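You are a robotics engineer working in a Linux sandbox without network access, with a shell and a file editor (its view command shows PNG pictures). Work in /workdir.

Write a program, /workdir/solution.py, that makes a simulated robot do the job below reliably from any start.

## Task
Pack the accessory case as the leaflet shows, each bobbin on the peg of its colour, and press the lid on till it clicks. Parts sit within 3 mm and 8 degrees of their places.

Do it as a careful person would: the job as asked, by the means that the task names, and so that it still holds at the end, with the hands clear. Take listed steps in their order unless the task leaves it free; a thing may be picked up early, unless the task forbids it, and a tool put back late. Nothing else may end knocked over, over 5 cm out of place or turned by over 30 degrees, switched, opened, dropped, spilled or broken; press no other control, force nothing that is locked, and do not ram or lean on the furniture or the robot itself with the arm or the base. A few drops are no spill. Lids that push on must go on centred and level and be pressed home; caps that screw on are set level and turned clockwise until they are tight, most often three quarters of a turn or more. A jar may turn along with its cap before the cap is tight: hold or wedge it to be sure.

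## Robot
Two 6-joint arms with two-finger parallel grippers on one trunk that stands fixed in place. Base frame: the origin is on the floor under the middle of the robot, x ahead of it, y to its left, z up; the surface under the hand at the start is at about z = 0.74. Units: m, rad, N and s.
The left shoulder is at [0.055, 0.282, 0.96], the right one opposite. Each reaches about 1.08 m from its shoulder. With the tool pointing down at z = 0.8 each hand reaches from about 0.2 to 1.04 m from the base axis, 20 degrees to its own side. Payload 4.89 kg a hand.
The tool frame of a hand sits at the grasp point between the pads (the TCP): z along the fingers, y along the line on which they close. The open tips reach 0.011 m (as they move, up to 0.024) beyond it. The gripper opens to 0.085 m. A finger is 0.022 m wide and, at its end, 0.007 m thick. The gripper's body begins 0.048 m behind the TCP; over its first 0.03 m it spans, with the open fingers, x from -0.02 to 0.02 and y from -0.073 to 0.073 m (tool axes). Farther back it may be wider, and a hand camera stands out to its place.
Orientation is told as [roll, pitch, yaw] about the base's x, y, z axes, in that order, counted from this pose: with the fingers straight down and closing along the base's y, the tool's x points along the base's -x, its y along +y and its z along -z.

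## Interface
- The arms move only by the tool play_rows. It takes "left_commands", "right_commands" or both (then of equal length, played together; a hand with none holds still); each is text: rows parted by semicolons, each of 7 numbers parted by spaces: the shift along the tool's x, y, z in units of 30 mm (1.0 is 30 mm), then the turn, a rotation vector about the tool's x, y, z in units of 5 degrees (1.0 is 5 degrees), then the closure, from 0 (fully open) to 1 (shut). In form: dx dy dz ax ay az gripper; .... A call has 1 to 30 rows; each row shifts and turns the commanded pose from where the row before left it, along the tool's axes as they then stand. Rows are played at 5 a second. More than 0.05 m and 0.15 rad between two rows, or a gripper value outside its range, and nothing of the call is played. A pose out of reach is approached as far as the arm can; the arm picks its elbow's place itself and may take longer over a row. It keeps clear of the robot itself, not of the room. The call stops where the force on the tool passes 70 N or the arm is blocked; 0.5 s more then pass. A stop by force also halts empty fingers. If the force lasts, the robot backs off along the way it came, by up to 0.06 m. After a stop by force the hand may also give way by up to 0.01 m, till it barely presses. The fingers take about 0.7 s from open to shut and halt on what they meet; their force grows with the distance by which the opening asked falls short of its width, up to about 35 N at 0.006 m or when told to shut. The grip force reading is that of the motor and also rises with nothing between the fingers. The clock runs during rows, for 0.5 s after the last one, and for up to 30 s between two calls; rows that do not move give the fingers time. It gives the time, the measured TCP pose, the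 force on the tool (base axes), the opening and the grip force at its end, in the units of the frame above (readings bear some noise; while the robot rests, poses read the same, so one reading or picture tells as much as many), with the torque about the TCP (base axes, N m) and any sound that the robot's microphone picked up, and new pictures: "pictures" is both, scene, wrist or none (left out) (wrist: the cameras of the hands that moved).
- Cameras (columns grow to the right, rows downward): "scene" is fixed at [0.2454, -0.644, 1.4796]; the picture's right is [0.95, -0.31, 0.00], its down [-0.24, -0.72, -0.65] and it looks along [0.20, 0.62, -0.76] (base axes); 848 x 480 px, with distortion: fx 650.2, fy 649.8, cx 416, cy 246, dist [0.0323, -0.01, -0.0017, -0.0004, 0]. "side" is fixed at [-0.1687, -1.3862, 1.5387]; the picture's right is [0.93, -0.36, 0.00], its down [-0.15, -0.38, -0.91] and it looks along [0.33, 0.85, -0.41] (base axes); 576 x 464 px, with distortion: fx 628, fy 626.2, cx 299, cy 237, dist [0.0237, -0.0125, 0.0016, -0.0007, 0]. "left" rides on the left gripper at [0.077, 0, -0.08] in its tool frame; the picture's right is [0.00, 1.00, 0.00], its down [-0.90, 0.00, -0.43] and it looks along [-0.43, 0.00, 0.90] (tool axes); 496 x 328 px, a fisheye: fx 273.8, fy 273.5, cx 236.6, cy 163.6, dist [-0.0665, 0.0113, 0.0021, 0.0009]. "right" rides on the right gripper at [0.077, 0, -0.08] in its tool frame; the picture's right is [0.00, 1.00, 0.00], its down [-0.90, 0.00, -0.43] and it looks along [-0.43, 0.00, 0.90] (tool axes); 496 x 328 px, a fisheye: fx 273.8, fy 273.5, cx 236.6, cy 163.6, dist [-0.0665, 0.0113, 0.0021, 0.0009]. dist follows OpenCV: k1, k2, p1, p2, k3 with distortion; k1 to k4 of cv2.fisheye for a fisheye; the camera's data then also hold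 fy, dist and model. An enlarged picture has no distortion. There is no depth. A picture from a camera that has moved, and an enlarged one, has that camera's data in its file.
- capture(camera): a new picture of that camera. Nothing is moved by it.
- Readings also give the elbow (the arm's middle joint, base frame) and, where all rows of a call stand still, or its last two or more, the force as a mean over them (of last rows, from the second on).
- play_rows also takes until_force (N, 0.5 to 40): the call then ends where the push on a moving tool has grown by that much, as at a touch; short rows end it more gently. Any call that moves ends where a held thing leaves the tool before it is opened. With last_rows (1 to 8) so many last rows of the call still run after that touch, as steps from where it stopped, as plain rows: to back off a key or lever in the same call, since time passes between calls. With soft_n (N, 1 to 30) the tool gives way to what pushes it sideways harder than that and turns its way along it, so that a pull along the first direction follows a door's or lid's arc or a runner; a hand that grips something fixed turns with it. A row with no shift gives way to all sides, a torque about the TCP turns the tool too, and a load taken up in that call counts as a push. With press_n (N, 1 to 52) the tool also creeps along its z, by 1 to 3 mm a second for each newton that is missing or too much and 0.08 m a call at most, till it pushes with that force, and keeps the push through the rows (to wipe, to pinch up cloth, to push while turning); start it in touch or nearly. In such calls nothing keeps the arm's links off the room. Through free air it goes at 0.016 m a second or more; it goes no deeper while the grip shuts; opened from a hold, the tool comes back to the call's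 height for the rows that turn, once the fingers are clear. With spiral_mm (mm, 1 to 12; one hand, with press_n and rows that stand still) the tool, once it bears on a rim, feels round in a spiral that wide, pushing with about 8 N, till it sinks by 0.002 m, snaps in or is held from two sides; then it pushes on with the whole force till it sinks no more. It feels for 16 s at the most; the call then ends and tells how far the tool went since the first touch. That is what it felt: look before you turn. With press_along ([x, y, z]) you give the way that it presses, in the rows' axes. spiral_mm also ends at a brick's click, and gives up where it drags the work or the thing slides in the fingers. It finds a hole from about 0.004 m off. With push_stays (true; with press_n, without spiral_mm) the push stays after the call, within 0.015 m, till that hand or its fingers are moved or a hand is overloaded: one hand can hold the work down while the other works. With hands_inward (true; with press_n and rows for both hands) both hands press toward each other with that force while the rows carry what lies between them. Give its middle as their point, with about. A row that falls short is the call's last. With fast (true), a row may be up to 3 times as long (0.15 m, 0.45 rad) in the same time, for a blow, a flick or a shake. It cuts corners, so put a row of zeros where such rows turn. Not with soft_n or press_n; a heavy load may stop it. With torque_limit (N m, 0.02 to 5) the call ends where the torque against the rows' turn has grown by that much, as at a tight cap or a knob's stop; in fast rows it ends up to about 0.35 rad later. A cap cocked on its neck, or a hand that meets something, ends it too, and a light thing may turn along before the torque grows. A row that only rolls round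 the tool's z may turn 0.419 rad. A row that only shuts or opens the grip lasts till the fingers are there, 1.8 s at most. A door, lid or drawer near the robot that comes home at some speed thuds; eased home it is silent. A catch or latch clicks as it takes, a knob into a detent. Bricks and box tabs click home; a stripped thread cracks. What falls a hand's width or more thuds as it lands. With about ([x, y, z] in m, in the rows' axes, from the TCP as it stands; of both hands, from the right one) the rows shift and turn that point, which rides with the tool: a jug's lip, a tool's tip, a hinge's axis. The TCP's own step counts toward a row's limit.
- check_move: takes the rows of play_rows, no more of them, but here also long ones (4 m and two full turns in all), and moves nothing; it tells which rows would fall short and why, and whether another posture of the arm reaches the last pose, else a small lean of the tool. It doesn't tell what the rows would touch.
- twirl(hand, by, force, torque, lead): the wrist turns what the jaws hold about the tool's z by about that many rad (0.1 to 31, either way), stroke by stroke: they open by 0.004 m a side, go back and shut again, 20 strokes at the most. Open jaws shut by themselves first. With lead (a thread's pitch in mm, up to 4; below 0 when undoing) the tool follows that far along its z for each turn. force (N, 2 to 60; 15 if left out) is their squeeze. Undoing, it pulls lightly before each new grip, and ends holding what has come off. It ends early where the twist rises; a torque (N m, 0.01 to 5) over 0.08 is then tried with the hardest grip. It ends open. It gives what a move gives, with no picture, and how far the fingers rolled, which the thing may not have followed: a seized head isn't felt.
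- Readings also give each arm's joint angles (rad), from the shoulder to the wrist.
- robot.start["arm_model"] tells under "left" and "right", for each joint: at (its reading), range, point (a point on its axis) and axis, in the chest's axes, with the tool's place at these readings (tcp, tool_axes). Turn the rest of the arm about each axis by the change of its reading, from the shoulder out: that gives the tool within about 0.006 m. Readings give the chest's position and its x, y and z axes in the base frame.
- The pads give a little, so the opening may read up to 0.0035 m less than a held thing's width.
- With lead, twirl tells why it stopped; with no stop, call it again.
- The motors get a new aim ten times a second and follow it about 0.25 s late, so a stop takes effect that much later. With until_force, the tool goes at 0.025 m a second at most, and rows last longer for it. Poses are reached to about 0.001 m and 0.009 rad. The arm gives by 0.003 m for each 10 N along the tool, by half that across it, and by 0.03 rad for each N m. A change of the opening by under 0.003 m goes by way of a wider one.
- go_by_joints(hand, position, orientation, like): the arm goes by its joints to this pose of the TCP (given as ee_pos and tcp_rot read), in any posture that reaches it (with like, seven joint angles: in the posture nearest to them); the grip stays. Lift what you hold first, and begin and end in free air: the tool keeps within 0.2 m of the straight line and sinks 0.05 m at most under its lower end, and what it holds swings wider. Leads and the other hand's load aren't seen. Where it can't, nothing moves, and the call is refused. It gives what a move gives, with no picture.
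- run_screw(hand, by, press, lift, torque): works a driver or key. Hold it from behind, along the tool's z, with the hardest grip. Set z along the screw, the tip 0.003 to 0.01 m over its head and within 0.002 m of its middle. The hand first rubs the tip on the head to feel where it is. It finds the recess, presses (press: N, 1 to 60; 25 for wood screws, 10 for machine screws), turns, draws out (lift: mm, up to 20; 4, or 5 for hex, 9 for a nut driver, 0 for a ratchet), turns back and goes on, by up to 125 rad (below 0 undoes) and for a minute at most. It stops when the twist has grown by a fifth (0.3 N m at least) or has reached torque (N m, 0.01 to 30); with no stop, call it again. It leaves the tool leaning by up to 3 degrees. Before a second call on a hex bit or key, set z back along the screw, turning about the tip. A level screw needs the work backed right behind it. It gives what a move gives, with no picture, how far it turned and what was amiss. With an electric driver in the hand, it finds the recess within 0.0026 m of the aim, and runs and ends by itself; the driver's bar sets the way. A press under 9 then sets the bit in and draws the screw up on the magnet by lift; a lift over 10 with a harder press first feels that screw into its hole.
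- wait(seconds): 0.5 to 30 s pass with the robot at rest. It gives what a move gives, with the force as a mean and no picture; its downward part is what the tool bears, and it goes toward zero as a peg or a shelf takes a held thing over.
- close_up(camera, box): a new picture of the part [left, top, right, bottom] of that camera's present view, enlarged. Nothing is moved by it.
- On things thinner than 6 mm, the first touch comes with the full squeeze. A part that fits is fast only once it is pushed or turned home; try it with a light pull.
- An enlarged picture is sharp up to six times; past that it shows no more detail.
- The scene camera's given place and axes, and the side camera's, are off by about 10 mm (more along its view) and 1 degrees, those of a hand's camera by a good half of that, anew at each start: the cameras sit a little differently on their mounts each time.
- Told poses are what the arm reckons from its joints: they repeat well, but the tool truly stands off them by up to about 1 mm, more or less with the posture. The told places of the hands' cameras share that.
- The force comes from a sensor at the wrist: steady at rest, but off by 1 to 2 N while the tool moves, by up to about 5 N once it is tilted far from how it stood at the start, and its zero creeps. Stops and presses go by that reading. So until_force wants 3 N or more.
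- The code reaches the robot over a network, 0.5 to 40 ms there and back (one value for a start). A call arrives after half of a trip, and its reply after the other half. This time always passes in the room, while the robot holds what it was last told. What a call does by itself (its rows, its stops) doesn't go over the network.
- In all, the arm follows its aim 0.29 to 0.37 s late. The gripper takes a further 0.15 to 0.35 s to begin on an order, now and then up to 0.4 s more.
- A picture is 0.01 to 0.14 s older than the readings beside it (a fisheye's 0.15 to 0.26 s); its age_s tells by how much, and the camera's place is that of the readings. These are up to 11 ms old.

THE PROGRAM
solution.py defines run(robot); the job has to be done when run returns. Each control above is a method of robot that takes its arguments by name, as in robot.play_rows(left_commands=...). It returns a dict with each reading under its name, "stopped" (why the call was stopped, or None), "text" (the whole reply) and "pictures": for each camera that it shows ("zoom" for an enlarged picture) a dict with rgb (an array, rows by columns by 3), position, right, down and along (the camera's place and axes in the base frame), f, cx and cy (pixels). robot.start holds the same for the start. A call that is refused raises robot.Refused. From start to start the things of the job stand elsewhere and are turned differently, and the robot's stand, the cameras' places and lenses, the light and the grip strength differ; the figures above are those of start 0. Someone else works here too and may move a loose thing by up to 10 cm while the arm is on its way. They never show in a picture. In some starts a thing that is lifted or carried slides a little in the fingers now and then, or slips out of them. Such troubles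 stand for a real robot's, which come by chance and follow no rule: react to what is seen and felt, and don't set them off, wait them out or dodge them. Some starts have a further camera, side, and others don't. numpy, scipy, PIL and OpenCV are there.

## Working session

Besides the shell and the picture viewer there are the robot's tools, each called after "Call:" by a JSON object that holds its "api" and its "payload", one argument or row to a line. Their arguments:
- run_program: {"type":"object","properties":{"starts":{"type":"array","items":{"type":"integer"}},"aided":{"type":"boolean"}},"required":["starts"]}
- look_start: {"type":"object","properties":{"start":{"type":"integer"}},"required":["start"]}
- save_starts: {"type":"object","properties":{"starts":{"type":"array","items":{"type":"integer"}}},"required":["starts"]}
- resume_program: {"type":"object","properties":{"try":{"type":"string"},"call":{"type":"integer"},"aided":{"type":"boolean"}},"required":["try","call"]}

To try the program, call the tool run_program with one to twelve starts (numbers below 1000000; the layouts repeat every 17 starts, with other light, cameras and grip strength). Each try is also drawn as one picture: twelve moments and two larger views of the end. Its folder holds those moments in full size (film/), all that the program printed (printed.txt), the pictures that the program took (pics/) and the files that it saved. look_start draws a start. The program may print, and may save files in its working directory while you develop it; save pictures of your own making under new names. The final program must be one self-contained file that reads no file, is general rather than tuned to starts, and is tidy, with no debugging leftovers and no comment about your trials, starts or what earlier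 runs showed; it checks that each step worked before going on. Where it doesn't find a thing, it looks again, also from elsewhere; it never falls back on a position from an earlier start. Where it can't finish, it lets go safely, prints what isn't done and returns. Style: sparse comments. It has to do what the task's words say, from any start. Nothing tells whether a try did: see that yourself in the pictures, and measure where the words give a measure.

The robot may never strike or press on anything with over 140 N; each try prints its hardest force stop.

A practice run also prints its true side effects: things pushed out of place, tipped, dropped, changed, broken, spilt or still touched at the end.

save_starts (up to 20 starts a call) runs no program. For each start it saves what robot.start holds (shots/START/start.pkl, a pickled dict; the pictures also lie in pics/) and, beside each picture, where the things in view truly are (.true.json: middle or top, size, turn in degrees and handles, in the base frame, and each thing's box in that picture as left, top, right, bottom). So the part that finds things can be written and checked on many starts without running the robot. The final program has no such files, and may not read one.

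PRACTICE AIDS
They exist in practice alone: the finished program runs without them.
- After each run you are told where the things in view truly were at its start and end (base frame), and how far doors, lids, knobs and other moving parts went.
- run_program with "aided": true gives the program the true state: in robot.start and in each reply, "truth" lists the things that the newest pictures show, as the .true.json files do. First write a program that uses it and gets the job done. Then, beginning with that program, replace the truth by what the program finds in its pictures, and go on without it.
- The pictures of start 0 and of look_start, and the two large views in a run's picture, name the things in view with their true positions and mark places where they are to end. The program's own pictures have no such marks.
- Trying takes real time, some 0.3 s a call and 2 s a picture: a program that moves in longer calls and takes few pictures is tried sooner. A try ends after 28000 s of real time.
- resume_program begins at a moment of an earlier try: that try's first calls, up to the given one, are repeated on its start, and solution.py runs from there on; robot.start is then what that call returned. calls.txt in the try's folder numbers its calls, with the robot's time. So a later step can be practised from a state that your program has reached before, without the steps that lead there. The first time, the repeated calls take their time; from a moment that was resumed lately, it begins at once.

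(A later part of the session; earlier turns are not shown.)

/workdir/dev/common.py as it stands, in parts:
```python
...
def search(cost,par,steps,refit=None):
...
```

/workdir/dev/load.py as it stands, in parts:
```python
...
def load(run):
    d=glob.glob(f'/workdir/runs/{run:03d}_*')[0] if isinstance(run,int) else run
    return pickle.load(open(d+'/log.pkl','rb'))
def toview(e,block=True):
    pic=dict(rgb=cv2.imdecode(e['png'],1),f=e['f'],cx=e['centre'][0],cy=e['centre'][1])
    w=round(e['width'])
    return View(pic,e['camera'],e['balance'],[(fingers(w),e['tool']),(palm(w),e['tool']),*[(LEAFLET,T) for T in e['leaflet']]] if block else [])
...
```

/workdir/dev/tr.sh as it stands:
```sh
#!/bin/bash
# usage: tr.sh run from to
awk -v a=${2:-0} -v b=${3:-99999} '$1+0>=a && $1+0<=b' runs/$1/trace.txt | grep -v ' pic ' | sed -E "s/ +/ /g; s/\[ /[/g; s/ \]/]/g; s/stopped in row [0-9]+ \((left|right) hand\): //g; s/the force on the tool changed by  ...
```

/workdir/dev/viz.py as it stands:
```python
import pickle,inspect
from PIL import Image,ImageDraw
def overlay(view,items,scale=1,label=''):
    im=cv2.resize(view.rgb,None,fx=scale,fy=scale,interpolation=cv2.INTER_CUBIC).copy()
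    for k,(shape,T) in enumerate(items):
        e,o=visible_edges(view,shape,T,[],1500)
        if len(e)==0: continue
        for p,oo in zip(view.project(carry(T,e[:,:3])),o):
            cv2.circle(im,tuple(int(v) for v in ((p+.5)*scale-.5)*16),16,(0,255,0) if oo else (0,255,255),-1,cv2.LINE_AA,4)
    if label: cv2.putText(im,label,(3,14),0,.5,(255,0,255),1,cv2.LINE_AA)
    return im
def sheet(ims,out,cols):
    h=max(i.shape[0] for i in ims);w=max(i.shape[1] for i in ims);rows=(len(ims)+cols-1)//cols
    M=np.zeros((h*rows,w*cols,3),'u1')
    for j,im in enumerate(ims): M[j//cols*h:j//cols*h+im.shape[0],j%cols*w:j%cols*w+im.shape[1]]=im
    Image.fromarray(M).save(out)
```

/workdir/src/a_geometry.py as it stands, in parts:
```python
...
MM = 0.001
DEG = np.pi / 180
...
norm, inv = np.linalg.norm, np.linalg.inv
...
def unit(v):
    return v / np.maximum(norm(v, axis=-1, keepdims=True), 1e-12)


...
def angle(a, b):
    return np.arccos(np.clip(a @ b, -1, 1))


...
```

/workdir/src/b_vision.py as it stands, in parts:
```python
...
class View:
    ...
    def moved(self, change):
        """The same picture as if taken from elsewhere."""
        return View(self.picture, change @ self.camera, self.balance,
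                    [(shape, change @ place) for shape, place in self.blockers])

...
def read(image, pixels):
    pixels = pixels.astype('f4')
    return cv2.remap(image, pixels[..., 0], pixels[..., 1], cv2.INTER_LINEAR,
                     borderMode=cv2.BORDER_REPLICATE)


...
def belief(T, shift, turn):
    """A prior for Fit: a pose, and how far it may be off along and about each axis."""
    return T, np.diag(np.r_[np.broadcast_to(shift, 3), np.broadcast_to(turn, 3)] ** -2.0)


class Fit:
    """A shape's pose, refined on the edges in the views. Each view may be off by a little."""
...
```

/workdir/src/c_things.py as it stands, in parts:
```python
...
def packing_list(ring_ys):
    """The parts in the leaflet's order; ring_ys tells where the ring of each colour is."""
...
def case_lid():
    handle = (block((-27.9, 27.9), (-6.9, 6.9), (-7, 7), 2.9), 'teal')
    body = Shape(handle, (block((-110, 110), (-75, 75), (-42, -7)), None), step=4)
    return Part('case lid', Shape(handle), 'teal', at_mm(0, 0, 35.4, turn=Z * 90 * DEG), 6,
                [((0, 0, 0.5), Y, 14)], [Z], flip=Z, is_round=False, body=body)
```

```bash
cd /workdir; cat src/b_vision.py; cat dev/load.py
```

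```text
# ---------------------------------------------------------------- pictures and model fitting

# Hue from, hue to, least saturation, after white balance.
HUES = {'red': (345, 373, 0.22), 'orange': (14, 28, 0.36), 'wood': (27, 39, 0.2),
        'yellow': (38.5, 66, 0.28), 'green': (105, 158, 0.25), 'teal': (163, 200, 0.2),
        'blue': (205, 240, 0.22), 'purple': (248, 325, 0.18)}


def ramp(value, low, high):
    return np.clip((value - low) / (high - low), 0, 1)


class View:
    """An enlarged picture with the place of its camera."""

    def __init__(self, picture, camera, balance, blockers=()):
        self.picture, self.rgb, self.camera, self.blockers = picture, picture['rgb'], camera, blockers
        self.f, self.centre = picture['f'], np.array([picture['cx'], picture['cy']])
        self.size = np.array(self.rgb.shape[1::-1])
        self.eye, self.balance, self.masks = camera[:3, 3], balance, {}

    @cached_property
    def smooth(self):
        return cv2.GaussianBlur((self.rgb * self.balance / 255).astype('f4'), (0, 0), 0.8)

    @cached_property
    def hsv(self):
        return cv2.cvtColor(self.smooth, cv2.COLOR_RGB2HSV)

    @cached_property
    def tones(self):
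        """Brightness and two colour differences, damped in bright areas."""
        mix = np.array([[0.4, 0.4, 0.4], [0.9, -0.9, 0], [0.45, 0.45, -0.9]], 'f4')
        return np.log(self.smooth + 0.25) @ mix.T

    def moved(self, change):
        """The same picture as if taken from elsewhere."""
        return View(self.picture, change @ self.camera, self.balance,
                    [(shape, change @ place) for shape, place in self.blockers])

    def mask(self, colour):
        """How well each pixel fits the colour, from 0 to 1."""
        if colour not in self.masks:
            hue, saturation, value = np.moveaxis(self.hsv, 2, 0)
            if colour in HUES:
                low, high, least = HUES[colour]
                off = np.abs((hue - (low + high) / 2 + 180) % 360 - 180) - (high - low) / 2
                fit = (ramp(off, 2, -2) * ramp(saturation, least - 0.07, least + 0.07)
                       * ramp(value, 0.06, 0.12))
            elif colour == 'white':
                fit = ramp(saturation, 0.3, 0.2) * ramp(value, 0.15, 0.3)
            else:
                fit = ramp(value / np.percentile(value, 70), 0.8, 0.55)
            self.masks[colour] = fit.astype('f4')
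        return self.masks[colour]

    def project(self, points):
        local = (points - self.eye) @ self.camera[:3, :3]
        return self.centre + self.f * local[..., :2] / np.maximum(local[..., 2:], 1e-4)

    def on_level(self, pixels, z):
        rays = np.insert((pixels - self.centre) / self.f, 2, 1, axis=-1) @ self.camera[:3, :3].T
        return self.eye + rays * (z - self.eye[2]) / np.minimum(rays[..., 2:], -1e-3)

    def pixel_size(self, point):
        return max((point - self.eye) @ self.camera[:3, 2], 0.01) / self.f

    def within(self, points, margin=3):
        pixels = self.project(points)
        return ((pixels > margin) & (pixels < self.size - 1 - margin)).all(-1)

    def shows(self, points, others=()):
        seen = self.within(points)
        for other, place in [*self.blockers, *others]:
            if seen.any():
                back = inv(place)
                seen[seen] = ~other.hides(carry(back, points[seen]), carry(back, self.eye))
        return seen

    def sees(self, shape, T, points, others):
        """Which of the shape's own points are in plain view."""
        return self.shows(carry(T, points), others) & ~shape.hides(points, carry(inv(T), self.eye))

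    @cached_property
    def plan(self):
        """A grid on the level of the board, 2 mm a cell: its points, pixels and what is in view."""
        x, y = (np.indices((261, 261)) - 130) * 2 * MM
        points = self.on_level(self.size / 2, BOARD * MM) + np.dstack([x, y, 0 * x])
        beyond = (points + 0.1 * (points - self.eye)).reshape(-1, 3)
        return points, self.project(points), self.shows(beyond).reshape(x.shape)

    def patch(self, point, half):
        """The picture turned to face a point, where a pixel is then 1 mm wide."""
        ray, size = point - self.eye, 2 * half + 1
        camera = pose(self.eye, (swing(self.camera[:3, 2], unit(ray)) @ self.camera)[:3, :3])
        steps = ((np.arange(3 * size) - 1) / 3 - half) * MM
        grid = np.dstack([*np.meshgrid(steps, steps), np.full((3 * size, 3 * size), norm(ray))])
        rgb = cv2.resize(read(self.rgb, self.project(carry(camera, grid))), (size, size),
                         interpolation=cv2.INTER_AREA)
        return View(dict(rgb=rgb, f=norm(ray) / MM, cx=half, cy=half), camera, self.balance)


def read(image, pixels):
    pixels = pixels.astype('f4')
    return cv2.remap(image, pixels[..., 0], pixels[..., 1], cv2.INTER_LINEAR,
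                     borderMode=cv2.BORDER_REPLICATE)


def visible_edges(view, shape, T, others, most):
    """Outline, crease and mark samples in view, and which of them are outline."""
    edges = shape.edges
    toward = unit(carry(inv(T), view.eye) - edges[:, :3])
    facing1, facing2 = (toward * edges[:, 6:9]).sum(1), (toward * edges[:, 9:12]).sum(1)
    outline = facing1 * facing2 < 0
    sharp = (edges[:, 6:9] * edges[:, 9:12]).sum(1) < 0.8
    sharp |= (edges[:, 13] != 0) & (view.pixel_size(T[:3, 3]) < shape.grain)
    chosen = np.flatnonzero(outline | (sharp & (np.minimum(facing1, facing2) > 0.1)))
    chosen = chosen[view.within(carry(T, edges[chosen, :3]))]
    chosen = chosen[np.linspace(0, len(chosen) - 1, min(len(chosen), most)).astype(int)]
    edges, outline = edges[chosen], outline[chosen]
    lifted = edges[:, :3] + 0.03 * MM * unit(edges[:, 6:9] + edges[:, 9:12])
    seen = view.sees(shape, T, lifted, others)
    return edges[seen], outline[seen]


def visible_spots(view, shape, T, others, most):
    toward = unit(carry(inv(T), view.eye) - shape.spots[:, :3])
    spots = shape.spots[(toward * shape.spots[:, 3:6]).sum(1) > 0.3]
    spots = spots[::max(1, len(spots) // most)]
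    return spots[view.sees(shape, T, spots[:, :3] + 0.03 * MM * spots[:, 3:6], others)]


def match_edges(view, shape, T, edges, outline, reach):
    """Seeks each edge sample across its line: offsets (m), strengths and 3D search directions."""
    points = carry(T, edges[:, :3])
    tangent = edges[:, 3:6] @ T[:3, :3].T
    outward = np.where(edges[:, 13:] != 0, np.cross(edges[:, 3:6], Z) * edges[:, 13:],
                       edges[:, 6:9] + edges[:, 9:12]) @ T[:3, :3].T
    across = unit(np.cross(tangent, points - view.eye))
    across *= np.where((across * outward).sum(1) < 0, -1, 1)[:, None]
    pixels = view.project(points)
    along = unit(view.project(points + 0.1 * MM * tangent) - pixels)
    normal = along[:, ::-1] * [1, -1]
    rate = ((view.project(points + 0.1 * MM * across) - pixels) * normal).sum(1) / (0.1 * MM)
    normal *= np.sign(rate)[:, None]
    span = max(reach / view.pixel_size(points.mean(0)), 2.5)
    stride = max(1, span / 20)
    steps = np.arange(-int(span / stride) - 2, int(span / stride) + 3) * stride
    line = pixels[:, None] + steps[:, None] * normal[:, None]
    rise = sum(read(view.tones, line + k * along[:, None]) for k in (-1.5, 0, 1.5)) / 3
    rise = rise[:, 2:] - rise[:, :-2]
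    sideways = read(view.tones, line + along[:, None]) - read(view.tones, line - along[:, None])
    strength = np.maximum(norm(rise, axis=2) - 0.7 * norm(sideways[:, 1:-1], axis=2), 0)
    strength[(edges[:, 13:] != 0) & (rise[..., 0] < 0)] = 0
    merit = np.sqrt(strength) * np.exp(-0.5 * (steps[1:-1] / span) ** 2)
    for index, colour in enumerate(shape.colours):
        rows = outline & (edges[:, 12] == index)
        if colour and rows.any():
            mask, gap = view.mask(colour), (1.5 + stride) * normal[rows, None]
            inside, outside = (read(mask, line[rows, 1:-1] + k * gap) for k in (-1, 1))
            merit[rows] *= 0.3 + inside * (1 - 0.7 * outside)
    peak = (strength[:, 1:-1] >= strength[:, 2:]) & (strength[:, 1:-1] >= strength[:, :-2])
    best = (merit[:, 1:-1] * peak).argmax(1)
    rows = np.arange(len(best))
    a, b, c = (strength[rows, best + k] for k in range(3))
    offset = steps[best + 2] + stride * np.clip(0.5 * (a - c) / np.minimum(a - 2 * b + c, -1e-6), -1, 1)
    return offset / np.abs(rate), b * peak[rows, best], across, points


def belief(T, shift, turn):
    """A prior for Fit: a pose, and how far it may be off along and about each axis."""
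    return T, np.diag(np.r_[np.broadcast_to(shift, 3), np.broadcast_to(turn, 3)] ** -2.0)


class Fit:
    """A shape's pose, refined on the edges in the views. Each view may be off by a little."""

    def __init__(self, views, shape, T, reaches, others=(), prior=None, most=200):
        self.views, self.shape, self.others, self.T = views, shape, others, T
        self.shifts = np.zeros((len(views), 3))
        self.information = np.zeros((6, 6))
        for reach in reaches:
            self.improve(reach * MM, prior, most)

    def as_seen(self):
        return [(view, pose(shift) @ self.T) for view, shift in zip(self.views, self.shifts)]

    def improve(self, reach, prior, most):
        size, found = 6 + self.shifts.size, []
        for i, (view, T) in enumerate(self.as_seen()):
            edges, outline = visible_edges(view, self.shape, T, self.others, most)
            if len(edges) >= 4:
                offset, strength, across, points = match_edges(view, self.shape, T, edges, outline, reach)
                J = np.zeros((len(edges), size))
                J[:, :6] = np.c_[across, np.cross(points - T[:3, 3], across)]
                J[:, 6 + 3 * i:9 + 3 * i] = across
                scale = max(0.15 * reach, 0.6 * view.pixel_size(points.mean(0)))
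                found.append((J, offset, ramp(strength, 0.015, 0.08), np.full(len(edges), scale)))
        if not found:
            return
        J, offset, weight, scale = map(np.concatenate, zip(*found))
        play = 0.5 * MM if len(self.views) > 1 else 0.001 * MM
        hold = np.diag([0.01 ** -2] * 3 + [0.3 ** -2] * 3 + [play ** -2] * self.shifts.size)
        pull = np.r_[np.zeros(6), -self.shifts.ravel() / play ** 2]
        if prior is not None:
            hold[:6, :6] += prior[1]
            pull[:6] = prior[1] @ difference(prior[0], self.T)
        step = np.zeros(size)
        for widen in (4, 2, 1, 1):
            trust = weight / (1 + ((offset - J @ step) / (widen * scale)) ** 2) / (3 * scale) ** 2
            information = (J.T * trust) @ J
            step = np.linalg.solve(information + hold, (J.T * trust) @ offset + pull)
        self.T, self.information = nudged(self.T, step[:6]), information[:6, :6]
        self.shifts += step[6:].reshape(-1, 3)

    @cached_property
    def edge_score(self):
        """From 0 to 1: how well the views bear out the shape's edges."""
        hits = []
        for view, T in self.as_seen():
            edges, outline = visible_edges(view, self.shape, T, self.others, 300)
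            if len(edges) >= 12:
                near = max(0.3 * MM, 0.9 * view.pixel_size(carry(T, self.shape.middle)))
                offset, strength, _, _ = match_edges(view, self.shape, T, edges, outline, 2 * near)
                hits.extend(ramp(strength, 0.015, 0.05) * ramp(np.abs(offset), 1.6 * near, 0.6 * near))
        return float(np.mean(hits)) if hits else 0.0

    @cached_property
    def score(self):
        """The edge score, less by how badly the views show the shape's colours."""
        shades = {}
        for view, T in self.as_seen() if any(self.shape.colours) else ():
            spots = visible_spots(view, self.shape, T, self.others, 200)
            for index, colour in enumerate(self.shape.colours):
                pixels = view.project(carry(T, spots[spots[:, 6] == index, :3]))
                if colour and len(pixels):
                    shades.setdefault(colour, []).extend(read(view.mask(colour), pixels[None])[0])
        means = [np.mean(values) for values in shades.values() if len(values) > 5]
        return self.edge_score * float(np.sqrt(min(means, default=1)))
import sys,glob,json,time,pickle
for f in sorted(glob.glob('/workdir/src/*.py'))+['/workdir/dev/viz.py']: exec(compile(open(f).read(),f,'exec'))
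np.set_printoptions(suppress=True,precision=3,linewidth=170)
def load(run):
    d=glob.glob(f'/workdir/runs/{run:03d}_*')[0] if isinstance(run,int) else run
    return pickle.load(open(d+'/log.pkl','rb'))
def toview(e,block=True):
    pic=dict(rgb=cv2.imdecode(e['png'],1),f=e['f'],cx=e['centre'][0],cy=e['centre'][1])
    w=round(e['width'])
    return View(pic,e['camera'],e['balance'],[(fingers(w),e['tool']),(palm(w),e['tool']),*[(LEAFLET,T) for T in e['leaflet']]] if block else [])
def truth(start):
    out={}
    for f in glob.glob(f'/workdir/shots/{start%17}/pics/*.true.json'):
        for t in json.load(open(f))['things']:
            n=t['name']
            if 'bobbin' in n: n='bobbin %.2f'%t['centre'][1]
            out[n]=t
    return out
def startof(r): return int(r.split('start')[-1])
```

```bash
cd /workdir; grep -n "pack \|!!" runs/017_start45/trace.txt | cut -c1-150 | head -50; echo; grep -n "pack \|!!\|calibrate" runs/017_start38/trace.txt | cut -c1-150 | head -50
```

```text
27:  52.8 pack oil dropper
57: 128.7     !! lower Setback('the oil dropper does not go down')
66: 140.5     !! align Setback('the case has moved')
92: 169.6 pack spool stopper
134: 238.6 pack tape measure
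193: 333.1 pack yellow bobbin
227: 388.6 pack blue bobbin
261: 434.3 pack red bobbin
320: 570.0     !! lower Setback('the red bobbin does not go down')
329: 581.8     !! align Setback('the case has moved')
345: 608.8     !! lower Setback('the red bobbin does not go down')
389: 701.6     !! lower Setback('the red bobbin does not go down')
406: 735.6     !! lower Setback('the red bobbin does not go down')
408: 738.6     !! lower Setback('the red bobbin cannot be set down as it is held')
457: 834.6     !! lower Setback('the red bobbin does not go down')
474: 868.0     !! lower Setback('the red bobbin does not go down')
483: 880.0     !! align Setback('the case has moved')
528: 962.5     !! lower Setback('the red bobbin does not go down')
537: 974.5     !! align Setback('the case has moved')
553:1003.3     !! lower Setback('the red bobbin does not go down')
589:1065.3     !! align Setback('the case has moved')
606:1102.5     !! lower Setback('the red bobbin does not go down')
622:1129.5     !! lower Setback('the red bobbin does not go down')
660:1193.0     !! align Setback('the case has moved')
677:1230.5     !! lower Setback('the red bobbin does not go down')
686:1242.6     !! align Setback('the case has moved')
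733:1328.0     !! lower Setback('the red bobbin does not go down')
742:1339.9     !! align Setback('the case has moved')
759:1378.2     !! lower Setback('the red bobbin does not go down')
803:1471.3     !! lower Setback('the red bobbin does not go down')
819:1494.1     !! lower Setback('the red bobbin does not go down')
828:1506.1     !! align Setback('the case has moved')
872:1588.7     !! lower Setback('the red bobbin does not go down')
889:1622.8     !! lower Setback('the red bobbin does not go down')
906:1657.2     !! lower Setback('the red bobbin does not go down')
950:1740.6     !! lower Setback('the red bobbin does not go down')
967:1773.8     !! lower Setback('the red bobbin does not go down')
984:1808.3     !! lower Setback('the red bobbin does not go down')
1029:1892.4     !! lower Setback('the red bobbin does not go down')
1046:1926.6     !! lower Setback('the red bobbin does not go down')
1055:1938.6     !! align Setback('the case has moved')
1100:2022.1     !! lower Setback('the red bobbin does not go down')
1122:2058.4     !! lower Setback('the red bobbin does not go down')
1139:2092.8     !! lower Setback('the red bobbin does not go down')
1186:2180.6     !! lower Setback('the red bobbin does not go down')
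1203:2215.1     !! lower Setback('the red bobbin does not go down')
1220:2238.7     !! lower Setback('the red bobbin does not go down')
1256:2302.5     !! align Setback('the case has moved')
1273:2340.6     !! lower Setback('the red bobbin does not go down')
1282:2352.2     !! align Setback('the case has moved')

2:   6.7 calibrate left
7:  19.0 -> calibrate case [519.7 -94.8 768. ] z[  0   0 100] mount [-5.  -3.   7.6]mm [-0.4 -0.3 -0.1]deg
27:  50.9 pack oil dropper
61: 124.5 pack spool stopper
78: 153.5     !! pick Setback('the spool stopper is not in the fingers as meant')
128: 242.2 pack tape measure
230: 441.6 pack yellow bobbin
264: 486.6 pack blue bobbin
298: 533.9 pack red bobbin
357: 634.1 pack needle tube
391: 680.8 pack cleaning brush
495: 854.4 pack buttonhole slide
531: 906.0 pack copper thimble
540: 922.3     calibrate right
545: 936.1       !! calibrate Setback('the camera could not be calibrated')
546: 936.1     calibrate right
551: 950.0       !! calibrate Setback('the camera could not be calibrated')
552: 950.0     calibrate right
557: 964.0       !! calibrate Setback('the camera could not be calibrated')
558: 964.0     calibrate right
563: 977.8       !! calibrate Setback('the camera could not be calibrated')
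564: 977.8     calibrate right
569: 991.6       !! calibrate Setback('the camera could not be calibrated')
570: 991.6     calibrate right
575:1005.4       !! calibrate Setback('the camera could not be calibrated')
576:1005.4     calibrate right
581:1019.2       !! calibrate Setback('the camera could not be calibrated')
582:1019.2     calibrate right
587:1033.2       !! calibrate Setback('the camera could not be calibrated')
588:1033.2     calibrate right
593:1047.0     -> calibrate case [520.8 -93.6 768.5] z[  0   0 100] mount [ 1.1 -0.8  0.4]mm [-0.4  0.2  0. ]deg
658:1145.9 pack tape measure
667:1156.0 pack case lid
```

```bash
cd /workdir; bash dev/tr.sh 017_start45 0 170 230; echo ......; bash dev/tr.sh 017_start45 530 640 230
```

```text
 8.5 calibrate left
 20.9 calibrate case [520.2 4.5 765.3] z[0 0 100] mount [5.3 -0. -12.3]mm [-0.2 -0.3 -0.4]deg
 52.8 sight case lid n7 merit 0.96 [-106.4 -281. 26.3] z[1 -1 100]
 52.8 sight cleaning brush n7 merit 0.81 [-23.6 197.9 -7.5] z[-1 -4 100]
 52.8 sight oil dropper n7 merit 0.70 [-156.5 243.7 21.2] z[1 0 100]
 52.8 sight needle tube n7 merit 0.65 [60.3 250.2 -3.2] z[0 100 -1]
 52.8 sight tape measure n7 merit 0.75 [-22.9 329.2 -12.5] z[-1 34 94]
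 52.8 sight copper thimble n7 merit 0.77 [-169.7 3.8 -5.3] z[0 0 100]
 52.8 sight yellow bobbin n7 merit 0.76 [-129.4 99.8 -0.5] z[-5 3 100]
 52.8 sight blue bobbin n7 merit 0.82 [-129.5 -20. -1.1] z[-1 -1 100]
 52.8 sight red bobbin n7 merit 0.82 [-129.6 40. -1.] z[0 0 100]
 52.8 sight buttonhole slide n7 merit 0.71 [-96.9 225.7 -6.4] z[0 0 100]
 52.8 sight spool stopper n7 merit 0.72 [-217. 145.2 -14.5] z[-1 -2 100]
 52.8 pack oil dropper
 52.8 locate oil dropper
 72.9 sight oil dropper n1 merit 0.93 [-155.9 245.7 20.8] z[1 1 100]
 78.2 sight oil dropper n2 merit 0.85 [-157.4 244.2 23.7] z[0 0 100]
 78.2 is_seated False oil dropper [-201.4 302. 19.7]mm [-90.1 -0. -0.1]deg
 78.2 pick [-157.4 244.2 23.7] z[0 0 100]
 85.7 approach left w20 seat tool [-145.8 262.1 17.1] z[-47 -73 -50]
 85.7 pick fit score 0.91 0.90 [0. -0.8 -0.5]mm [-0.3 0.2 -0.]deg 
 94.1 grip asked 11.0 width 19.6 force 25.0
 94.1 place None
 100.7 sight_held score 0.85 [-0.2 0.1 0.4]mm [0. -0. -0.3]deg
 100.7 sight_case [-0.5 2.7 0.8]mm [-0.1 -0. 0.]deg
 100.7 align [-0.3 2.5 1.2]mm [-0.2 -0. -0.2]deg goal [43.7 -48.7 26.5] z[0 50 -87]
 103.5 sight_held score 0.87 [-0.1 -0. 0.1]mm [-0.2 -0.1 0.1]deg
 103.5 sight_case [-0.4 3.2 0.9]mm [-0.1 0. -0.]deg
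 103.5 align [-0. 0.4 0.1]mm [-0.1 -0. -0.]deg goal [43.7 -48.3 26.6] z[0 50 -87]
 106.8 play {'until_force': 4} | TOUCH | at [43.6 -48.5 32.5] F[-0.6 -0.5 1.5] w19.6 
 108.5 play {'press_n': 10, } | None | at [43.7 -49.3 29.9] F[-1.4 -4.1 6.2] w19.6 | []
 109.9 play {'press_n': 2, } | None | at [43.8 -49. 30.4] F[-0.8 -2.5 2.7] w19.6 | []
 127.2 play {'press_n': 8, 'spiral_mm': 3} | None | at [45.4 -46.7 28.1] F[-9.4 1.5 12.3] w19.6 | ['the left tool went since the first touch: [0.0013, 0.0022, -0.0017]']
 128.7 play {'press_n': 2, } | None | at [47.4 -46.9 29.3] F[-1.3 0. 1.3] w19.6 | []
 128.7 !! lower Setback('the oil dropper does not go down')
 129.9 grip asked 11.0 width 19.6 force 24.9
 134.0 sight_held score 0.88 [-0.4 0. -0.1]mm [0. -0.8 0.1]deg
 134.0 sight_case UNSEEN
 134.0 find_case_again 
 140.5 sight_case [-0.5 3.2 -0.2]mm [-0. 0. -0.1]deg
 140.5 !! align Setback('the case has moved')
 141.9 grip asked 11.0 width 19.6 force 24.6
 150.0 sight_held score 0.80 [1.4 -0.1 5.6]mm [0. -0.8 0.1]deg
 150.0 sight_case [-0.5 9.4 0.5]mm [-0.2 0. -0.3]deg
 150.0 align [0.3 1.9 6.1]mm [-1. 0. 0.1]deg goal [43.2 -43.5 31.3] z[0 47 -88]
 153.6 sight_held score 0.85 [-0. 0. -0.]mm [-0. -0. -0.]deg
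 153.6 sight_case [-0.7 9.1 0.8]mm [-0.2 0. -0.4]deg
 153.6 align [-0.1 -0.2 0.9]mm [-0.2 0. -0.]deg goal [43.1 -43.8 31.6] z[0 47 -88]
 156.4 sight_held score 0.82 [0.3 -0. -0.4]mm [-0. 0.3 0.1]deg
 156.4 sight_case [-0.6 9.6 0.6]mm [-0.1 0. -0.4]deg
 156.4 align [0. 0.8 -0.4]mm [0.3 -0. -0.]deg goal [43.1 -43.1 31.2] z[0 47 -88]
 160.4 play {'until_force': 4} | TOUCH | at [43.1 -44. 31.6] F[-0.7 -0.6 2.1] w19.6 
 162.1 grip asked 27.0 width 26.4 force 0.0
 164.6 sight_case [-0.6 8.9 0.9]mm [-0.2 0. -0.2]deg
 164.6 locate oil dropper
 169.6 sight_case [1.4 7.3 0.4]mm [0. 0. -0.2]deg
 169.6 sight oil dropper n2 merit 0.82 [42.9 -49.9 4.5] z[-1 -100 0]
 169.6 is_seated True oil dropper [-0.3 -0.9 0.5]mm [0.1 -0. -0.2]deg
 169.6 pack spool stopper
 169.6 locate spool stopper
......
 534.8 grip asked 11.0 width 20.4 force 26.5
 534.8 place None
 541.2 sight_held score 0.87 [0.2 0. 0.2]mm [-0.1 -0. 0.2]deg
 541.2 sight_case [0.1 9.2 2.]mm [-0.1 -0.1 -0.4]deg
 541.2 align [0.2 1.4 2.1]mm [-0.1 -0.3 0.]deg goal [-9.3 78.8 23.4] z[19 68 -71]
 544.1 sight_held score 0.85 [0.1 0.1 -0.1]mm [-0. 0.1 0.1]deg
 544.1 sight_case [0. 9.3 2.]mm [-0.1 -0.1 -0.4]deg
 544.1 align [0.1 0.3 -0.]mm [-0. -0. 0.]deg goal [-9.2 79.1 23.4] z[19 68 -71]
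 548.1 play {'until_force': 4} | TOUCH | at [-9.1 79. 27.] F[-1.1 -0.8 3.4] w20.4 
 549.8 play {'press_n': 10, } | None | at [-9. 78.9 26.8] F[-2.2 0.6 8.6] w20.4 | []
 551.2 play {'press_n': 2, } | None | at [-9.1 79. 27.] F[-1.1 -0.5 2.4] w20.4 | []
 568.5 play {'press_n': 8, 'spiral_mm': 3} | None | at [-6.6 83.1 26.6] F[-8.1 -2.2 10.3] w20.4 | ['the left tool went since the first touch: [0.0025, 0.0044, 0.0]']
 570.0 play {'press_n': 2, } | None | at [-5.4 84.4 27.6] F[-2.6 -2.1 2.4] w20.4 | []
 570.0 !! lower Setback('the red bobbin does not go down')
 571.2 grip asked 11.0 width 20.4 force 26.8
 575.3 sight_held score 0.86 [0.1 -0. -0.1]mm [-0.1 -0.1 0.]deg
 575.3 sight_case UNSEEN
 575.3 find_case_again 
 581.8 sight_case [0. 9.5 0.]mm [-0. -0. -0.5]deg
 581.8 !! align Setback('the case has moved')
 583.2 grip asked 11.0 width 20.4 force 26.8
 591.3 sight_held score 0.84 [0. -0.1 0.1]mm [0.1 -0. 0.]deg
 591.3 sight_case [1.3 14.6 2.]mm [-0. -0.1 -2.4]deg
 591.3 align [1.2 2.5 2.]mm [-0. 0. -0.]deg goal [-5.7 84.7 23.5] z[21 67 -71]
 594.1 sight_held score 0.84 [0. -0.1 0.]mm [0.4 0.2 -0.]deg
 594.1 sight_case [1. 14.7 2.1]mm [-0.1 -0. -2.5]deg
 594.1 align [-0.2 0.1 -0.]mm [0.2 0.3 -0.]deg goal [-5.9 84.8 23.5] z[21 68 -71]
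 597.3 play {'until_force': 4} | TOUCH | at [-5.3 84.5 31.4] F[-1.4 0. 1.9] w20.4 
 599.0 play {'press_n': 10, } | None | at [-5.6 84.4 26.8] F[-2.4 0.7 5.4] w20.4 | []
 600.4 play {'press_n': 2, } | None | at [-5.6 84.5 26.8] F[-1.6 -0.3 1.8] w20.4 | []
 608.8 play {'press_n': 8, 'spiral_mm': 3} | it sank and bears again, or is held from two sides; the commanded pose is now the measured one | at [-4.1 87.7 26.9] F[0.7 -0.3 2.9] w20.4 | ['the left tool went since the first touch: 
 608.8 !! lower Setback('the red bobbin does not go down')
 610.0 grip asked 11.0 width 20.4 force 26.8
 610.0 recover 
 611.3 grip asked 11.0 width 20.4 force 26.5
 611.3 place [-62. -148. -4.7] z[0 -100 0]
 617.5 sight_held score 0.84 [-0.1 0.2 -0.2]mm [-0.1 1.9 0.2]deg
 617.5 align [0.1 -0.7 0.5]mm [1.9 -0. 0.2]deg goal [-61.9 -133.1 10.5] z[0 -68 -73]
 620.2 sight_held score 0.77 [0.1 -0.1 0.3]mm [0.3 1.8 -0.2]deg
 620.2 align [-0. -0.2 0.6]mm [1.8 -0. -0.3]deg goal [-61.9 -133.3 11.2] z[-1 -66 -75]
 624.7 play {'until_force': 4} | None | at [-61.6 -133.3 11.2] F[-0.7 1.3 3.4] w20.4 | 
 626.3 grip asked 27.0 width 27.1 force 0.0
 628.8 review 
 632.6 locate red bobbin
 636.2 sight red bobbin n1 merit 0.84 [-62.1 -145.6 -3.4] z[1 100 0]
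```

```bash
cd /workdir; cat dev/t_held.py; echo ----; cat dev/t_prior.py; ls dev; ls runs | wc -l; ls runs | tr '\n' ' '
```

```text
exec(open('/workdir/dev/load.py').read())
P={p.name:p for p in [case_lid(),*packing_list(dict(yellow=12,blue=48,red=84))]}
def one(r):
    L=load(r)['log'];out=[]
    for i,e in enumerate(L):
        if e['by'][2]=='align' or e['by'][1]=='align':
            if e['fits'] and e['fits'][0][0]!='case':
                p=P[e['load'][0]];f=sight_held(toview(e).moved(inv(e['tool'])),p,e['load'][1]);d,a=p.apart(f.T,e['load'][1])
                out.append((p.name.split()[-1],f.score,d*1e3,a/DEG,r[-2:],i))
    return out
import multiprocessing as mp
cv2.setNumThreads(1);A={}
for o in mp.Pool(2).imap(one,sorted(glob.glob('runs/%s*'%sys.argv[1]))):
    for k,*v in o:
        A.setdefault(k,[]).append(v[:3])
        if v[1]>1.9 or v[2]>3 or v[0]<.6: print(k,np.round(v[:3],2),v[3:])
np.set_printoptions(precision=2)
for k in sorted(A):
    a=np.array(A[k]);print(k,len(a),'score',np.percentile(a[:,0],[0,10,50,100]),'shift',np.percentile(a[:,1],[50,90]),'turn',np.percentile(a[:,2],[50,90]))
----
exec(open('/workdir/dev/load.py').read())
import inspect,re
np.set_printoptions(precision=1,suppress=True)
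PARTS={p.name:p for p in [case_lid(),*packing_list(dict(yellow=12,blue=48,red=84))]}
src=open('src/d_room.py').read(); src=src[src.index('def sight_case'):]
V={}
for name,z,t in (('1',1,.004),('10',10,.004),('10t',10,.015)):
    exec(src.replace('def sight_case','def sc').replace('(3 * MM, 3 * MM, MM), (0.004, 0.004, 0.02)','(5 * MM, 5 * MM, %f * MM), (%f, %f, 0.02)'%(z,t,t)).replace('5 * MM, 3 * DEG','9 * MM, 3 * DEG')); V[name]=sc
class R: pass
out=[]
for run in sorted(r for a in sys.argv[2:] for r in glob.glob('runs/'+a+'*')):
    D=load(run);L=D['log']
    for i,e in enumerate(L):
        if not any(k=='case' for k,_ in e['fits']) or i>200 or e['by'][1]!='align': continue
        if i+2<len(L) and L[i+2]['by'][1]=='align': continue
        v=toview(e); oth=[(PARTS[k].shape,A) for k,A in e['things'].items() if A is not None]+[(PARTS[e['load'][0]].shape,e['tool']@e['load'][1])]
        r=R(); r.case=e['tray']; Ts={k:f(v,r,oth) for k,f in V.items()}
        if any(T is None for T in Ts.values()): continue
        seat=D['seats'].get(e['load'][0],PARTS['case lid'].seat)
        P={k:(T@seat)[:3,3]*1e3 for k,T in Ts.items()}
        out.append((run[5:],i,e['load'][0],angle(e['tool'][:3,2],-Z)/DEG,P['1'][2]-seat[2,3]*1e3,P['10']-P['1'],P['10t']-P['1'],rotvec(Ts['10t'])[:2]/DEG))
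pickle.dump(out,open(sys.argv[1],'wb'))
ba.pkl
ba.py
cal.py
cal_left.pkl
cal_right.pkl
casefit.py
common.py
cradle.py
dims.py
ed.py
fitparts.py
grip.py
lib0.py
lidfit.py
load.py
log.py
m1.py
m2.py
models0.py
rect.py
show.py
survey_only.py
t.py
t_cal.py
t_cal2.py
t_case.py
t_case2.py
t_case2_sum.py
t_case_sum.py
t_chain.py
t_col.py
t_fc.py
t_held.py
t_lead.py
t_leads.py
t_mc.py
t_moved.py
t_one.py
t_plan.py
t_prior.py
t_reg.py
t_reg_sum.py
t_replay.py
t_seat.py
t_sight.py
t_tiles.py
t_white.py
t_why.py
t_why2.py
t_z.py
tr.sh
viz.py
x_band.py
x_cal.py
x_drop.py
x_pocket.py
x_reach.py
x_tip.py
72
002_start8 003_start13 004_start2 005_start0 006_start17 006_start18 006_start19 006_start20 006_start21 006_start22 007_start17 007_start19 007_start20 007_start23 007_start24 007_start25 007_start26 007_start27 007_start28 007_start29 007_start32 007_start33 008_start18 008_start24 009_start18 010_start34 010_start36 010_start37 010_start40 010_start44 010_start49 011_start35 011_start38 011_start39 011_start41 011_start42 011_start43 011_start45 011_start46 011_start47 011_start48 011_start50 011_start66 012_start38 012_start41 012_start42 012_start45 012_start47 012_start66 013_start35 013_start38 013_start42 013_start45 013_start46 013_start50 014_start51 014_start53 014_start56 014_start58 014_start60 014_start66 015_start51 015_start53 015_start56 015_start60 016_start51 017_start38 017_start42 017_start45 017_start46 017_start51 017_start60 
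```

```bash
cd /workdir; cat > dev/t_loose.py <<'EOF'
exec(open('/workdir/dev/load.py').read())
np.set_printoptions(precision=1,suppress=True)
P={p.name:p for p in [case_lid(),*packing_list(dict(yellow=12,blue=48,red=84))]}
def fit(view,part,held,shift,turn,reaches):
    return Fit([view], part.shape, held, reaches, most=300, prior=belief(held, (shift, 0.4 * MM, shift), (0.04, turn, 0.04)))
def one(r):
    L=load(r)['log'];out=[]
    for i,e in enumerate(L):
        if i>260: break
        if e['by'][1]=='align' and e['fits'] and e['fits'][0][0]!='case' and L[i-1]['by'][1]!='align' and e['load']:
            p=P[e['load'][0]];v=toview(e).moved(inv(e['tool']));h=e['load'][1]
            a=fit(v,p,h,.7*MM,.04,(2,1.5,1,1,.5,.5));b=fit(v,p,h,5*MM,.3,(4,3,2,1.5,1,1,.5,.5))
            R=e['tool'][:3,:3];ray=unit((e['tool']@h)[:3,3]-e['camera'][:3,3])
            sa,sb=((f.T-h)[:3,3]*1e3 for f in (a,b))
            out.append((r[5:],i,p.name.split()[-1],a.score,b.score,R@sa,R@sb,angle(ray,-Z)/DEG,(R@sb)@ray))
    return out
import multiprocessing as mp
cv2.setNumThreads(1);A=[]
for o in mp.Pool(2).imap(one,sorted(r for a in sys.argv[1:] for r in glob.glob('runs/%s*'%a))): A+=o
pickle.dump(A,open('/tmp/loose.pkl','wb'))
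for o in A:
    if '45' in o[0][-2:]: print(o[0],o[1],o[2],'%.2f %.2f'%o[3:5],o[5],o[6],'ray %.0f along %.1f'%o[7:])
EOF
OMP_NUM_THREADS=1 timeout 500 python dev/t_loose.py 011 012 013 017
```

```text
011_start45 16 dropper 0.81 0.87 [-0.1  0.8 -0. ] [-0.1  2.4 -0.8] ray 61 along 2.5
011_start45 31 dropper 0.77 0.76 [ 0.  -0.3  0.2] [ 0.  -0.4  0. ] ray 37 along 0.3
011_start45 38 dropper 0.77 0.77 [ 0. -0.  0.] [ 0.  -0.4 -0.4] ray 40 along 0.6
011_start45 47 stopper 0.77 0.78 [0.2 0.5 0.5] [0.2 0.5 0.5] ray 49 along 0.0
011_start45 56 stopper 0.73 0.75 [ 0.8  0.2 -1. ] [ 1.2  0.4 -1.8] ray 36 along 2.2
011_start45 63 stopper 0.79 0.81 [ 0.2  0.4 -1. ] [ 0.4  0.6 -1.5] ray 36 along 1.6
011_start45 70 stopper 0.65 0.71 [-0.2  0.  -0.5] [ 0.9  0.3 -2.8] ray 36 along 2.8
011_start45 77 stopper 0.70 0.68 [ 0.7  0.2 -0.5] [ 1.   0.3 -1.1] ray 36 along 1.5
011_start45 84 stopper 0.71 0.72 [ 0.3  0.1 -1.1] [ 0.5  0.1 -1.5] ray 36 along 1.5
011_start45 91 stopper 0.71 0.74 [ 0.6  0.2 -0.9] [ 0.9  0.3 -1.5] ray 36 along 1.8
011_start45 100 stopper 0.68 0.73 [ 0.4  0.2 -1.7] [ 0.9  0.3 -2.6] ray 36 along 2.7
011_start45 107 stopper 0.71 0.72 [ 0.6  0.2 -0.9] [ 0.9  0.3 -1.6] ray 36 along 1.8
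011_start45 116 stopper 0.70 0.70 [0.7 0.2 0.1] [ 0.8  0.2 -0.1] ray 36 along 0.6
013_start45 20 dropper 0.80 0.80 [ 0.2 -0.4 -0.5] [ 0.3 -0.4 -0.6] ray 38 along 0.7
013_start45 40 stopper 0.73 0.72 [-0.3  0.1 -0.4] [-0.3  0.1 -0.5] ray 34 along 0.3
013_start45 53 measure 0.87 0.87 [ 0.1  0.2 -0.4] [ 0.1  0.2 -0.5] ray 36 along 0.5
013_start45 66 bobbin 0.83 0.83 [-0.2 -0.  -0. ] [-0.2  0.  -0.1] ray 53 along 0.1
013_start45 79 bobbin 0.86 0.86 [-0.1  0.  -0.4] [-0.1  0.1 -0.6] ray 37 along 0.6
013_start45 92 bobbin 0.82 0.85 [-0.3  0.3 -0.7] [-0.5  0.7 -1.3] ray 36 along 1.6
013_start45 105 tube 0.77 0.79 [ 0.1 -0.3 -0.3] [ 0.1 -0.6 -0.9] ray 36 along 1.1
013_start45 114 brush 0.71 0.74 [ 0.  -0.3 -0.4] [ 0.  -1.6 -2.2] ray 38 along 2.7
013_start45 127 slide 0.62 0.69 [-0.2  0.8  0.2] [-0.2  2.1 -2. ] ray 35 along 2.8
013_start45 145 thimble 0.81 0.83 [-0.3 -0.6  0.3] [-0.2 -0.5  0.5] ray 24 along -0.2
013_start45 160 lid 0.91 0.92 [-0.1  0.6 -0.1] [-0.1  1.2 -1. ] ray 36 along 1.5
017_start45 16 dropper 0.85 0.88 [-0.1  0.4 -0.3] [-0.1  1.2 -0.7] ray 62 along 1.3
017_start45 23 dropper 0.23 0.53 [ 0.2 -0.5 -1.1] [ 0.1  5.3 -6.2] ray 61 along 7.6
017_start45 34 stopper 0.74 0.72 [ 1.4  0.4 -0.1] [ 1.5  0.4 -0.3] ray 21 along 0.9
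017_start45 45 measure 0.83 0.83 [ 0.2 -0.3 -0.3] [ 0.2 -0.3 -0.3] ray 68 along 0.4
017_start45 50 measure 0.90 0.90 [0.  0.2 0.3] [0.  0.1 0.4] ray 6 along -0.4
017_start45 59 bobbin 0.85 0.87 [-0.4  0.5 -0.4] [-0.6  0.8 -0.9] ray 36 along 1.3
017_start45 68 bobbin 0.84 0.86 [-0.3 -0.5 -0.3] [-0.3 -0.5 -0.3] ray 36 along -0.1
017_start45 81 bobbin 0.72 0.74 [ 0.2  0.3 -0.5] [ 0.3  0.5 -0.6] ray 80 along 0.7
017_start45 86 bobbin 0.87 0.88 [-0.   0.  -0.2] [ 0.   0.1 -0.2] ray 81 along 0.1
017_start45 93 bobbin 0.84 0.86 [ 0.1 -0.  -0. ] [ 0.2  0.2 -0.1] ray 81 along 0.3
017_start45 103 bobbin 0.87 0.80 [-0.   0.3  0.3] [0.3 0.5 0.3] ray 81 along 0.5
017_start45 117 bobbin 0.83 0.84 [ 0.1 -0.1 -0.5] [ 0.1  0.  -0.5] ray 81 along 0.1
017_start45 130 bobbin 0.92 0.91 [0.  0.1 0.4] [0.1 0.  1.2] ray 10 along -1.2
017_start45 136 bobbin 0.80 0.84 [-0.   0.5 -0.3] [ 0.4  1.7 -0.5] ray 81 along 1.8
017_start45 143 bobbin 0.82 0.81 [ 0.1  0.3 -0.1] [ 0.4  0.7 -0.1] ray 81 along 0.7
017_start45 153 bobbin 0.75 0.55 [ 0.3  0.3 -0.1] [-1.6 -5.6  1. ] ray 81 along -5.9
017_start45 156 bobbin 0.82 0.81 [ 0.1 -0.2 -0.1] [ 0.  -0.4 -0. ] ray 81 along -0.4
017_start45 170 bobbin 0.74 0.80 [0.2 0.4 0.1] [ 0.8  2.  -0.2] ray 81 along 2.2
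017_start45 173 bobbin 0.75 0.80 [0.2 0.3 0. ] [ 0.4  1.5 -0.1] ray 81 along 1.5
017_start45 180 bobbin 0.78 0.79 [-0.1  0.3  0.2] [0.5 0.8 1.8] ray 9 along -2.0
017_start45 187 bobbin 0.81 0.85 [0.1 0.2 0.2] [0.3 1.  0.1] ray 80 along 1.0
017_start45 194 bobbin 0.85 0.86 [ 0.1  0.2 -0.1] [ 0.2  0.5 -0.2] ray 79 along 0.6
017_start45 204 bobbin 0.82 0.82 [0.1 0.6 0.3] [0.4 1.6 0.2] ray 81 along 1.6
017_start45 215 bobbin 0.93 0.91 [-0.   0.1  0.5] [0.1 0.2 1.4] ray 10 along -1.4
017_start45 221 bobbin 0.81 0.88 [ 0.1  0.3 -0.4] [ 0.5  1.9 -0.6] ray 81 along 2.1
017_start45 239 bobbin 0.82 0.84 [ 0.   0.5 -0. ] [ 0.5  1.7 -0.2] ray 81 along 1.8
017_start45 257 bobbin 0.75 0.82 [0.2 0.6 0.2] [ 0.9  2.6 -0.1] ray 81 along 2.8
```

```bash
cd /workdir; for r in runs/0{06,07,08,09,10,11,12,13,14,15,16,17}_*; do [ $r = runs/017_start45 ] && continue; [ -f $r/trace.txt ] || continue; python - $r <<'EOF'
import sys,re
L=open(sys.argv[1]+'/trace.txt').read().splitlines()
part='';goal=None
for i,l in enumerate(L):
    m=re.search(r' pack (.*)',l)
    if m: part=m.group(1)
    m=re.search(r'goal \[([^\]]*)\]',l)
    if m: goal=[float(x) for x in m.group(1).split()]
    if "'press_n': 10" in l and part!='case lid' or ("'press_n': 10" in l):
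        seq=[]
        for k in range(i-1,i+5):
            m=re.search(r"play (\{[^|]*)\|.*at \[([^\]]*)\] F\[([^\]]*)\]",L[k])
            if m:
                at=[float(x) for x in m.group(2).split()]
                kind='spiral' if 'spiral' in m.group(1) else re.search(r"(until|press_n': \d+)",m.group(1)).group(1).replace("press_n': ",'p') if re.search(r"(until|press_n': \d+)",m.group(1)) else '?'
                if kind!='p2': seq.append('%s(%.1f %.1f %.1f)'%(kind,*[a-g for a,g in zip(at,goal)]))
            elif '!!' in L[k]: seq.append('FAIL')
        print(sys.argv[1][5:],l.split()[0],part,' '.join(seq))
EOF
done
```

```text
010_start34 377.5 blue bobbin until(0.0 -0.1 8.3) p10(0.3 -0.1 0.7)
010_start34 426.1 red bobbin until(0.0 -0.1 8.3) p10(-0.2 0.0 0.5)
010_start36 166.4 oil dropper until(0.0 -1.0 5.5) p10(0.7 -2.1 2.1)
010_start36 256.0 spool stopper until(0.5 -0.1 10.1) p10(0.3 -0.1 -0.2)
010_start36 411.0 blue bobbin until(0.1 -0.1 8.1) p10(0.3 -0.2 0.4)
010_start37 268.4 tape measure until(0.5 0.4 3.5) p10(0.8 0.2 0.3)
010_start37 402.6 blue bobbin until(0.4 -0.1 8.5) p10(0.2 -0.4 0.7)
010_start37 766.0 buttonhole slide until(0.3 0.6 1.5) p10(0.5 1.4 -0.9)
010_start40 128.3 oil dropper until(0.0 -0.7 4.3) p10(0.1 -1.2 2.2)
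010_start40 497.0 cleaning brush until(-0.1 -0.1 3.1) p10(0.2 -0.5 -0.7)
010_start44 195.9 oil dropper until(-0.6 -0.3 4.6) p10(-0.3 -1.3 1.2)
010_start44 723.2 case lid until(-0.5 0.2 3.4) p10(-0.1 -0.1 0.5) p28(-0.4 -0.3 -0.4)
010_start49 156.0 oil dropper until(-0.4 -1.1 2.2) p10(0.2 -0.9 1.0)
010_start49 391.4 blue bobbin until(0.2 0.0 7.6) p10(0.3 0.3 -0.4)
011_start35 126.5 oil dropper until(0.3 -1.2 3.9) p10(0.5 -1.6 1.4)
011_start35 728.7 case lid until(0.0 -0.4 3.1) p10(-0.1 -0.3 -0.5) p28(-0.6 -0.7 -1.6)
011_start38 121.1 oil dropper until(0.0 -0.4 3.1) p10(0.3 -0.9 1.7)
011_start38 300.8 yellow bobbin until(0.3 -0.4 7.3) p10(0.3 -0.4 0.3)
011_start38 602.5 buttonhole slide until(0.0 -0.1 4.4) p10(0.1 -0.5 -0.1)
011_start39 300.9 yellow bobbin until(0.2 0.6 7.6) p10(0.0 0.4 -0.2)
011_start39 401.4 red bobbin until(0.1 0.4 7.4) p10(0.1 0.4 -0.2)
011_start42 121.2 oil dropper until(0.0 -1.2 4.7) p10(-0.1 -1.7 3.1) spiral(-1.9 -0.3 2.1)
011_start42 619.8 case lid until(-0.1 0.6 1.6) p10(-0.4 0.2 0.3) p28(-0.5 0.5 -0.8)
011_start43 547.8 buttonhole slide until(0.5 0.1 3.7) p10(0.7 0.1 0.4)
011_start45 117.5 oil dropper until(0.7 0.1 6.8) p10(0.5 -0.5 4.1) spiral(-2.1 -0.8 2.1) FAIL
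011_start45 154.0 oil dropper until(-0.1 -0.5 6.1) p10(0.2 -1.3 4.3) spiral(0.1 -2.3 2.7)
011_start45 209.0 oil dropper until(-0.3 0.2 2.4) p10(-0.1 -0.3 1.3)
011_start45 246.2 oil dropper until(0.4 -0.3 1.6) p10(0.8 -0.5 1.3)
011_start45 609.6 spool stopper until(0.3 -0.1 10.5) p10(0.3 -0.3 0.1)
011_start46 293.8 yellow bobbin until(0.4 -0.5 7.8) p10(-0.1 -0.4 1.0)
011_start46 476.8 cleaning brush until(-0.4 0.3 2.7) p10(0.2 -0.1 2.1) spiral(-1.9 1.3 -1.8)
011_start46 602.6 copper thimble until(-0.2 -0.5 3.2) p10(0.1 -0.6 0.3)
011_start46 687.9 case lid until(-0.1 0.5 3.7) p10(-0.7 0.2 -0.5) p28(-1.0 0.5 -1.8)
011_start48 119.5 oil dropper until(0.8 -1.5 2.3) p10(1.0 -1.4 0.6)
011_start66 149.2 oil dropper until(0.3 -0.9 2.7) p10(0.5 -1.1 1.1)
011_start66 412.7 red bobbin until(0.0 -0.5 8.0) p10(0.2 -0.2 0.6)
013_start38 568.7 blue bobbin until(0.6 0.2 8.4) p10(0.6 0.0 0.4)
013_start45 479.3 yellow bobbin until(0.3 -0.2 2.8) p10(0.3 -0.2 2.7)
013_start45 884.4 buttonhole slide until(0.2 -0.1 4.2) p10(0.1 0.8 1.9)
013_start45 1028.7 copper thimble until(-0.2 1.0 1.9) p10(-0.1 1.0 1.7)
013_start46 431.6 yellow bobbin until(0.4 -0.3 8.0) p10(0.3 -0.1 0.4)
013_start46 524.7 blue bobbin until(0.2 -0.4 8.3) p10(0.2 0.0 3.6)
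013_start46 803.2 cleaning brush until(0.3 0.4 2.6) p10(0.6 0.1 2.4)
013_start50 449.2 yellow bobbin until(0.3 0.5 8.4) p10(0.2 -0.1 2.4)
014_start51 596.7 blue bobbin until(0.6 -0.5 8.4) p10(0.2 -0.5 0.6)
014_start58 502.6 yellow bobbin until(0.4 -0.5 8.2) p10(0.1 -0.5 0.6)
014_start58 656.5 red bobbin until(0.4 0.0 8.3) p10(0.2 0.1 0.4)
014_start60 348.8 tape measure until(0.7 0.5 3.9) p10(0.5 0.1 0.1)
014_start66 514.7 yellow bobbin until(0.0 0.1 7.5) p10(0.3 -0.3 1.6)
015_start51 110.6 oil dropper until(0.1 -0.6 2.6) p10(0.1 -0.6 2.3) spiral(4.3 0.0 -0.1)
015_start51 229.5 spool stopper until(0.4 -0.3 10.6) p10(0.4 0.1 0.4)
015_start51 720.8 needle tube until(0.1 0.8 4.0) p10(0.0 0.5 0.7)
015_start53 372.1 tape measure until(0.2 0.2 3.3) p10(0.3 0.1 1.0)
015_start53 573.7 red bobbin until(0.0 -0.3 8.4) p10(-0.1 -0.7 0.3)
015_start56 143.8 oil dropper until(0.0 -0.4 2.6) p10(-0.3 -0.8 1.6)
015_start56 606.0 red bobbin until(-0.2 -0.3 7.9) p10(0.2 -0.2 2.9)
015_start60 115.2 oil dropper until(0.3 -0.9 3.7) p10(0.5 -1.6 2.0) spiral(-1.8 -1.2 0.9)
015_start60 412.9 yellow bobbin until(0.3 0.2 8.0) p10(0.4 0.3 0.7)
017_start38 623.4 red bobbin until(0.1 -0.2 7.7) p10(0.0 -0.5 0.9)
017_start42 117.6 oil dropper until(0.3 -0.9 3.3) p10(0.8 -1.3 2.5)
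017_start42 460.1 red bobbin until(-0.2 -0.3 7.8) p10(0.1 -0.6 1.4)
017_start46 113.3 oil dropper until(0.5 -0.8 2.1) p10(0.7 -0.8 1.3)
017_start46 302.0 tape measure until(0.2 -0.5 3.1) p10(0.3 -0.3 0.8)
017_start46 398.9 blue bobbin until(0.5 -0.2 7.6) p10(0.6 -0.3 0.1)
017_start46 484.7 red bobbin until(0.5 -0.4 7.8) p10(0.4 -0.3 0.2)
017_start51 110.8 oil dropper until(-0.2 -0.7 3.7) p10(-0.1 -1.2 1.6)
017_start51 334.4 yellow bobbin until(-0.4 0.2 8.0) p10(-0.2 0.3 0.1)
017_start51 964.3 buttonhole slide until(0.2 0.1 3.8) p10(0.3 0.6 2.0)
017_start51 1229.2 case lid until(0.0 -0.2 1.7) p10(0.1 0.0 0.6) p28(-0.2 -0.2 -0.9)
017_start60 113.1 oil dropper until(-0.3 -0.2 4.5) p10(-0.3 -0.4 1.7)
017_start60 509.2 red bobbin until(0.1 0.0 7.7) p10(0.2 -0.3 3.3)
```

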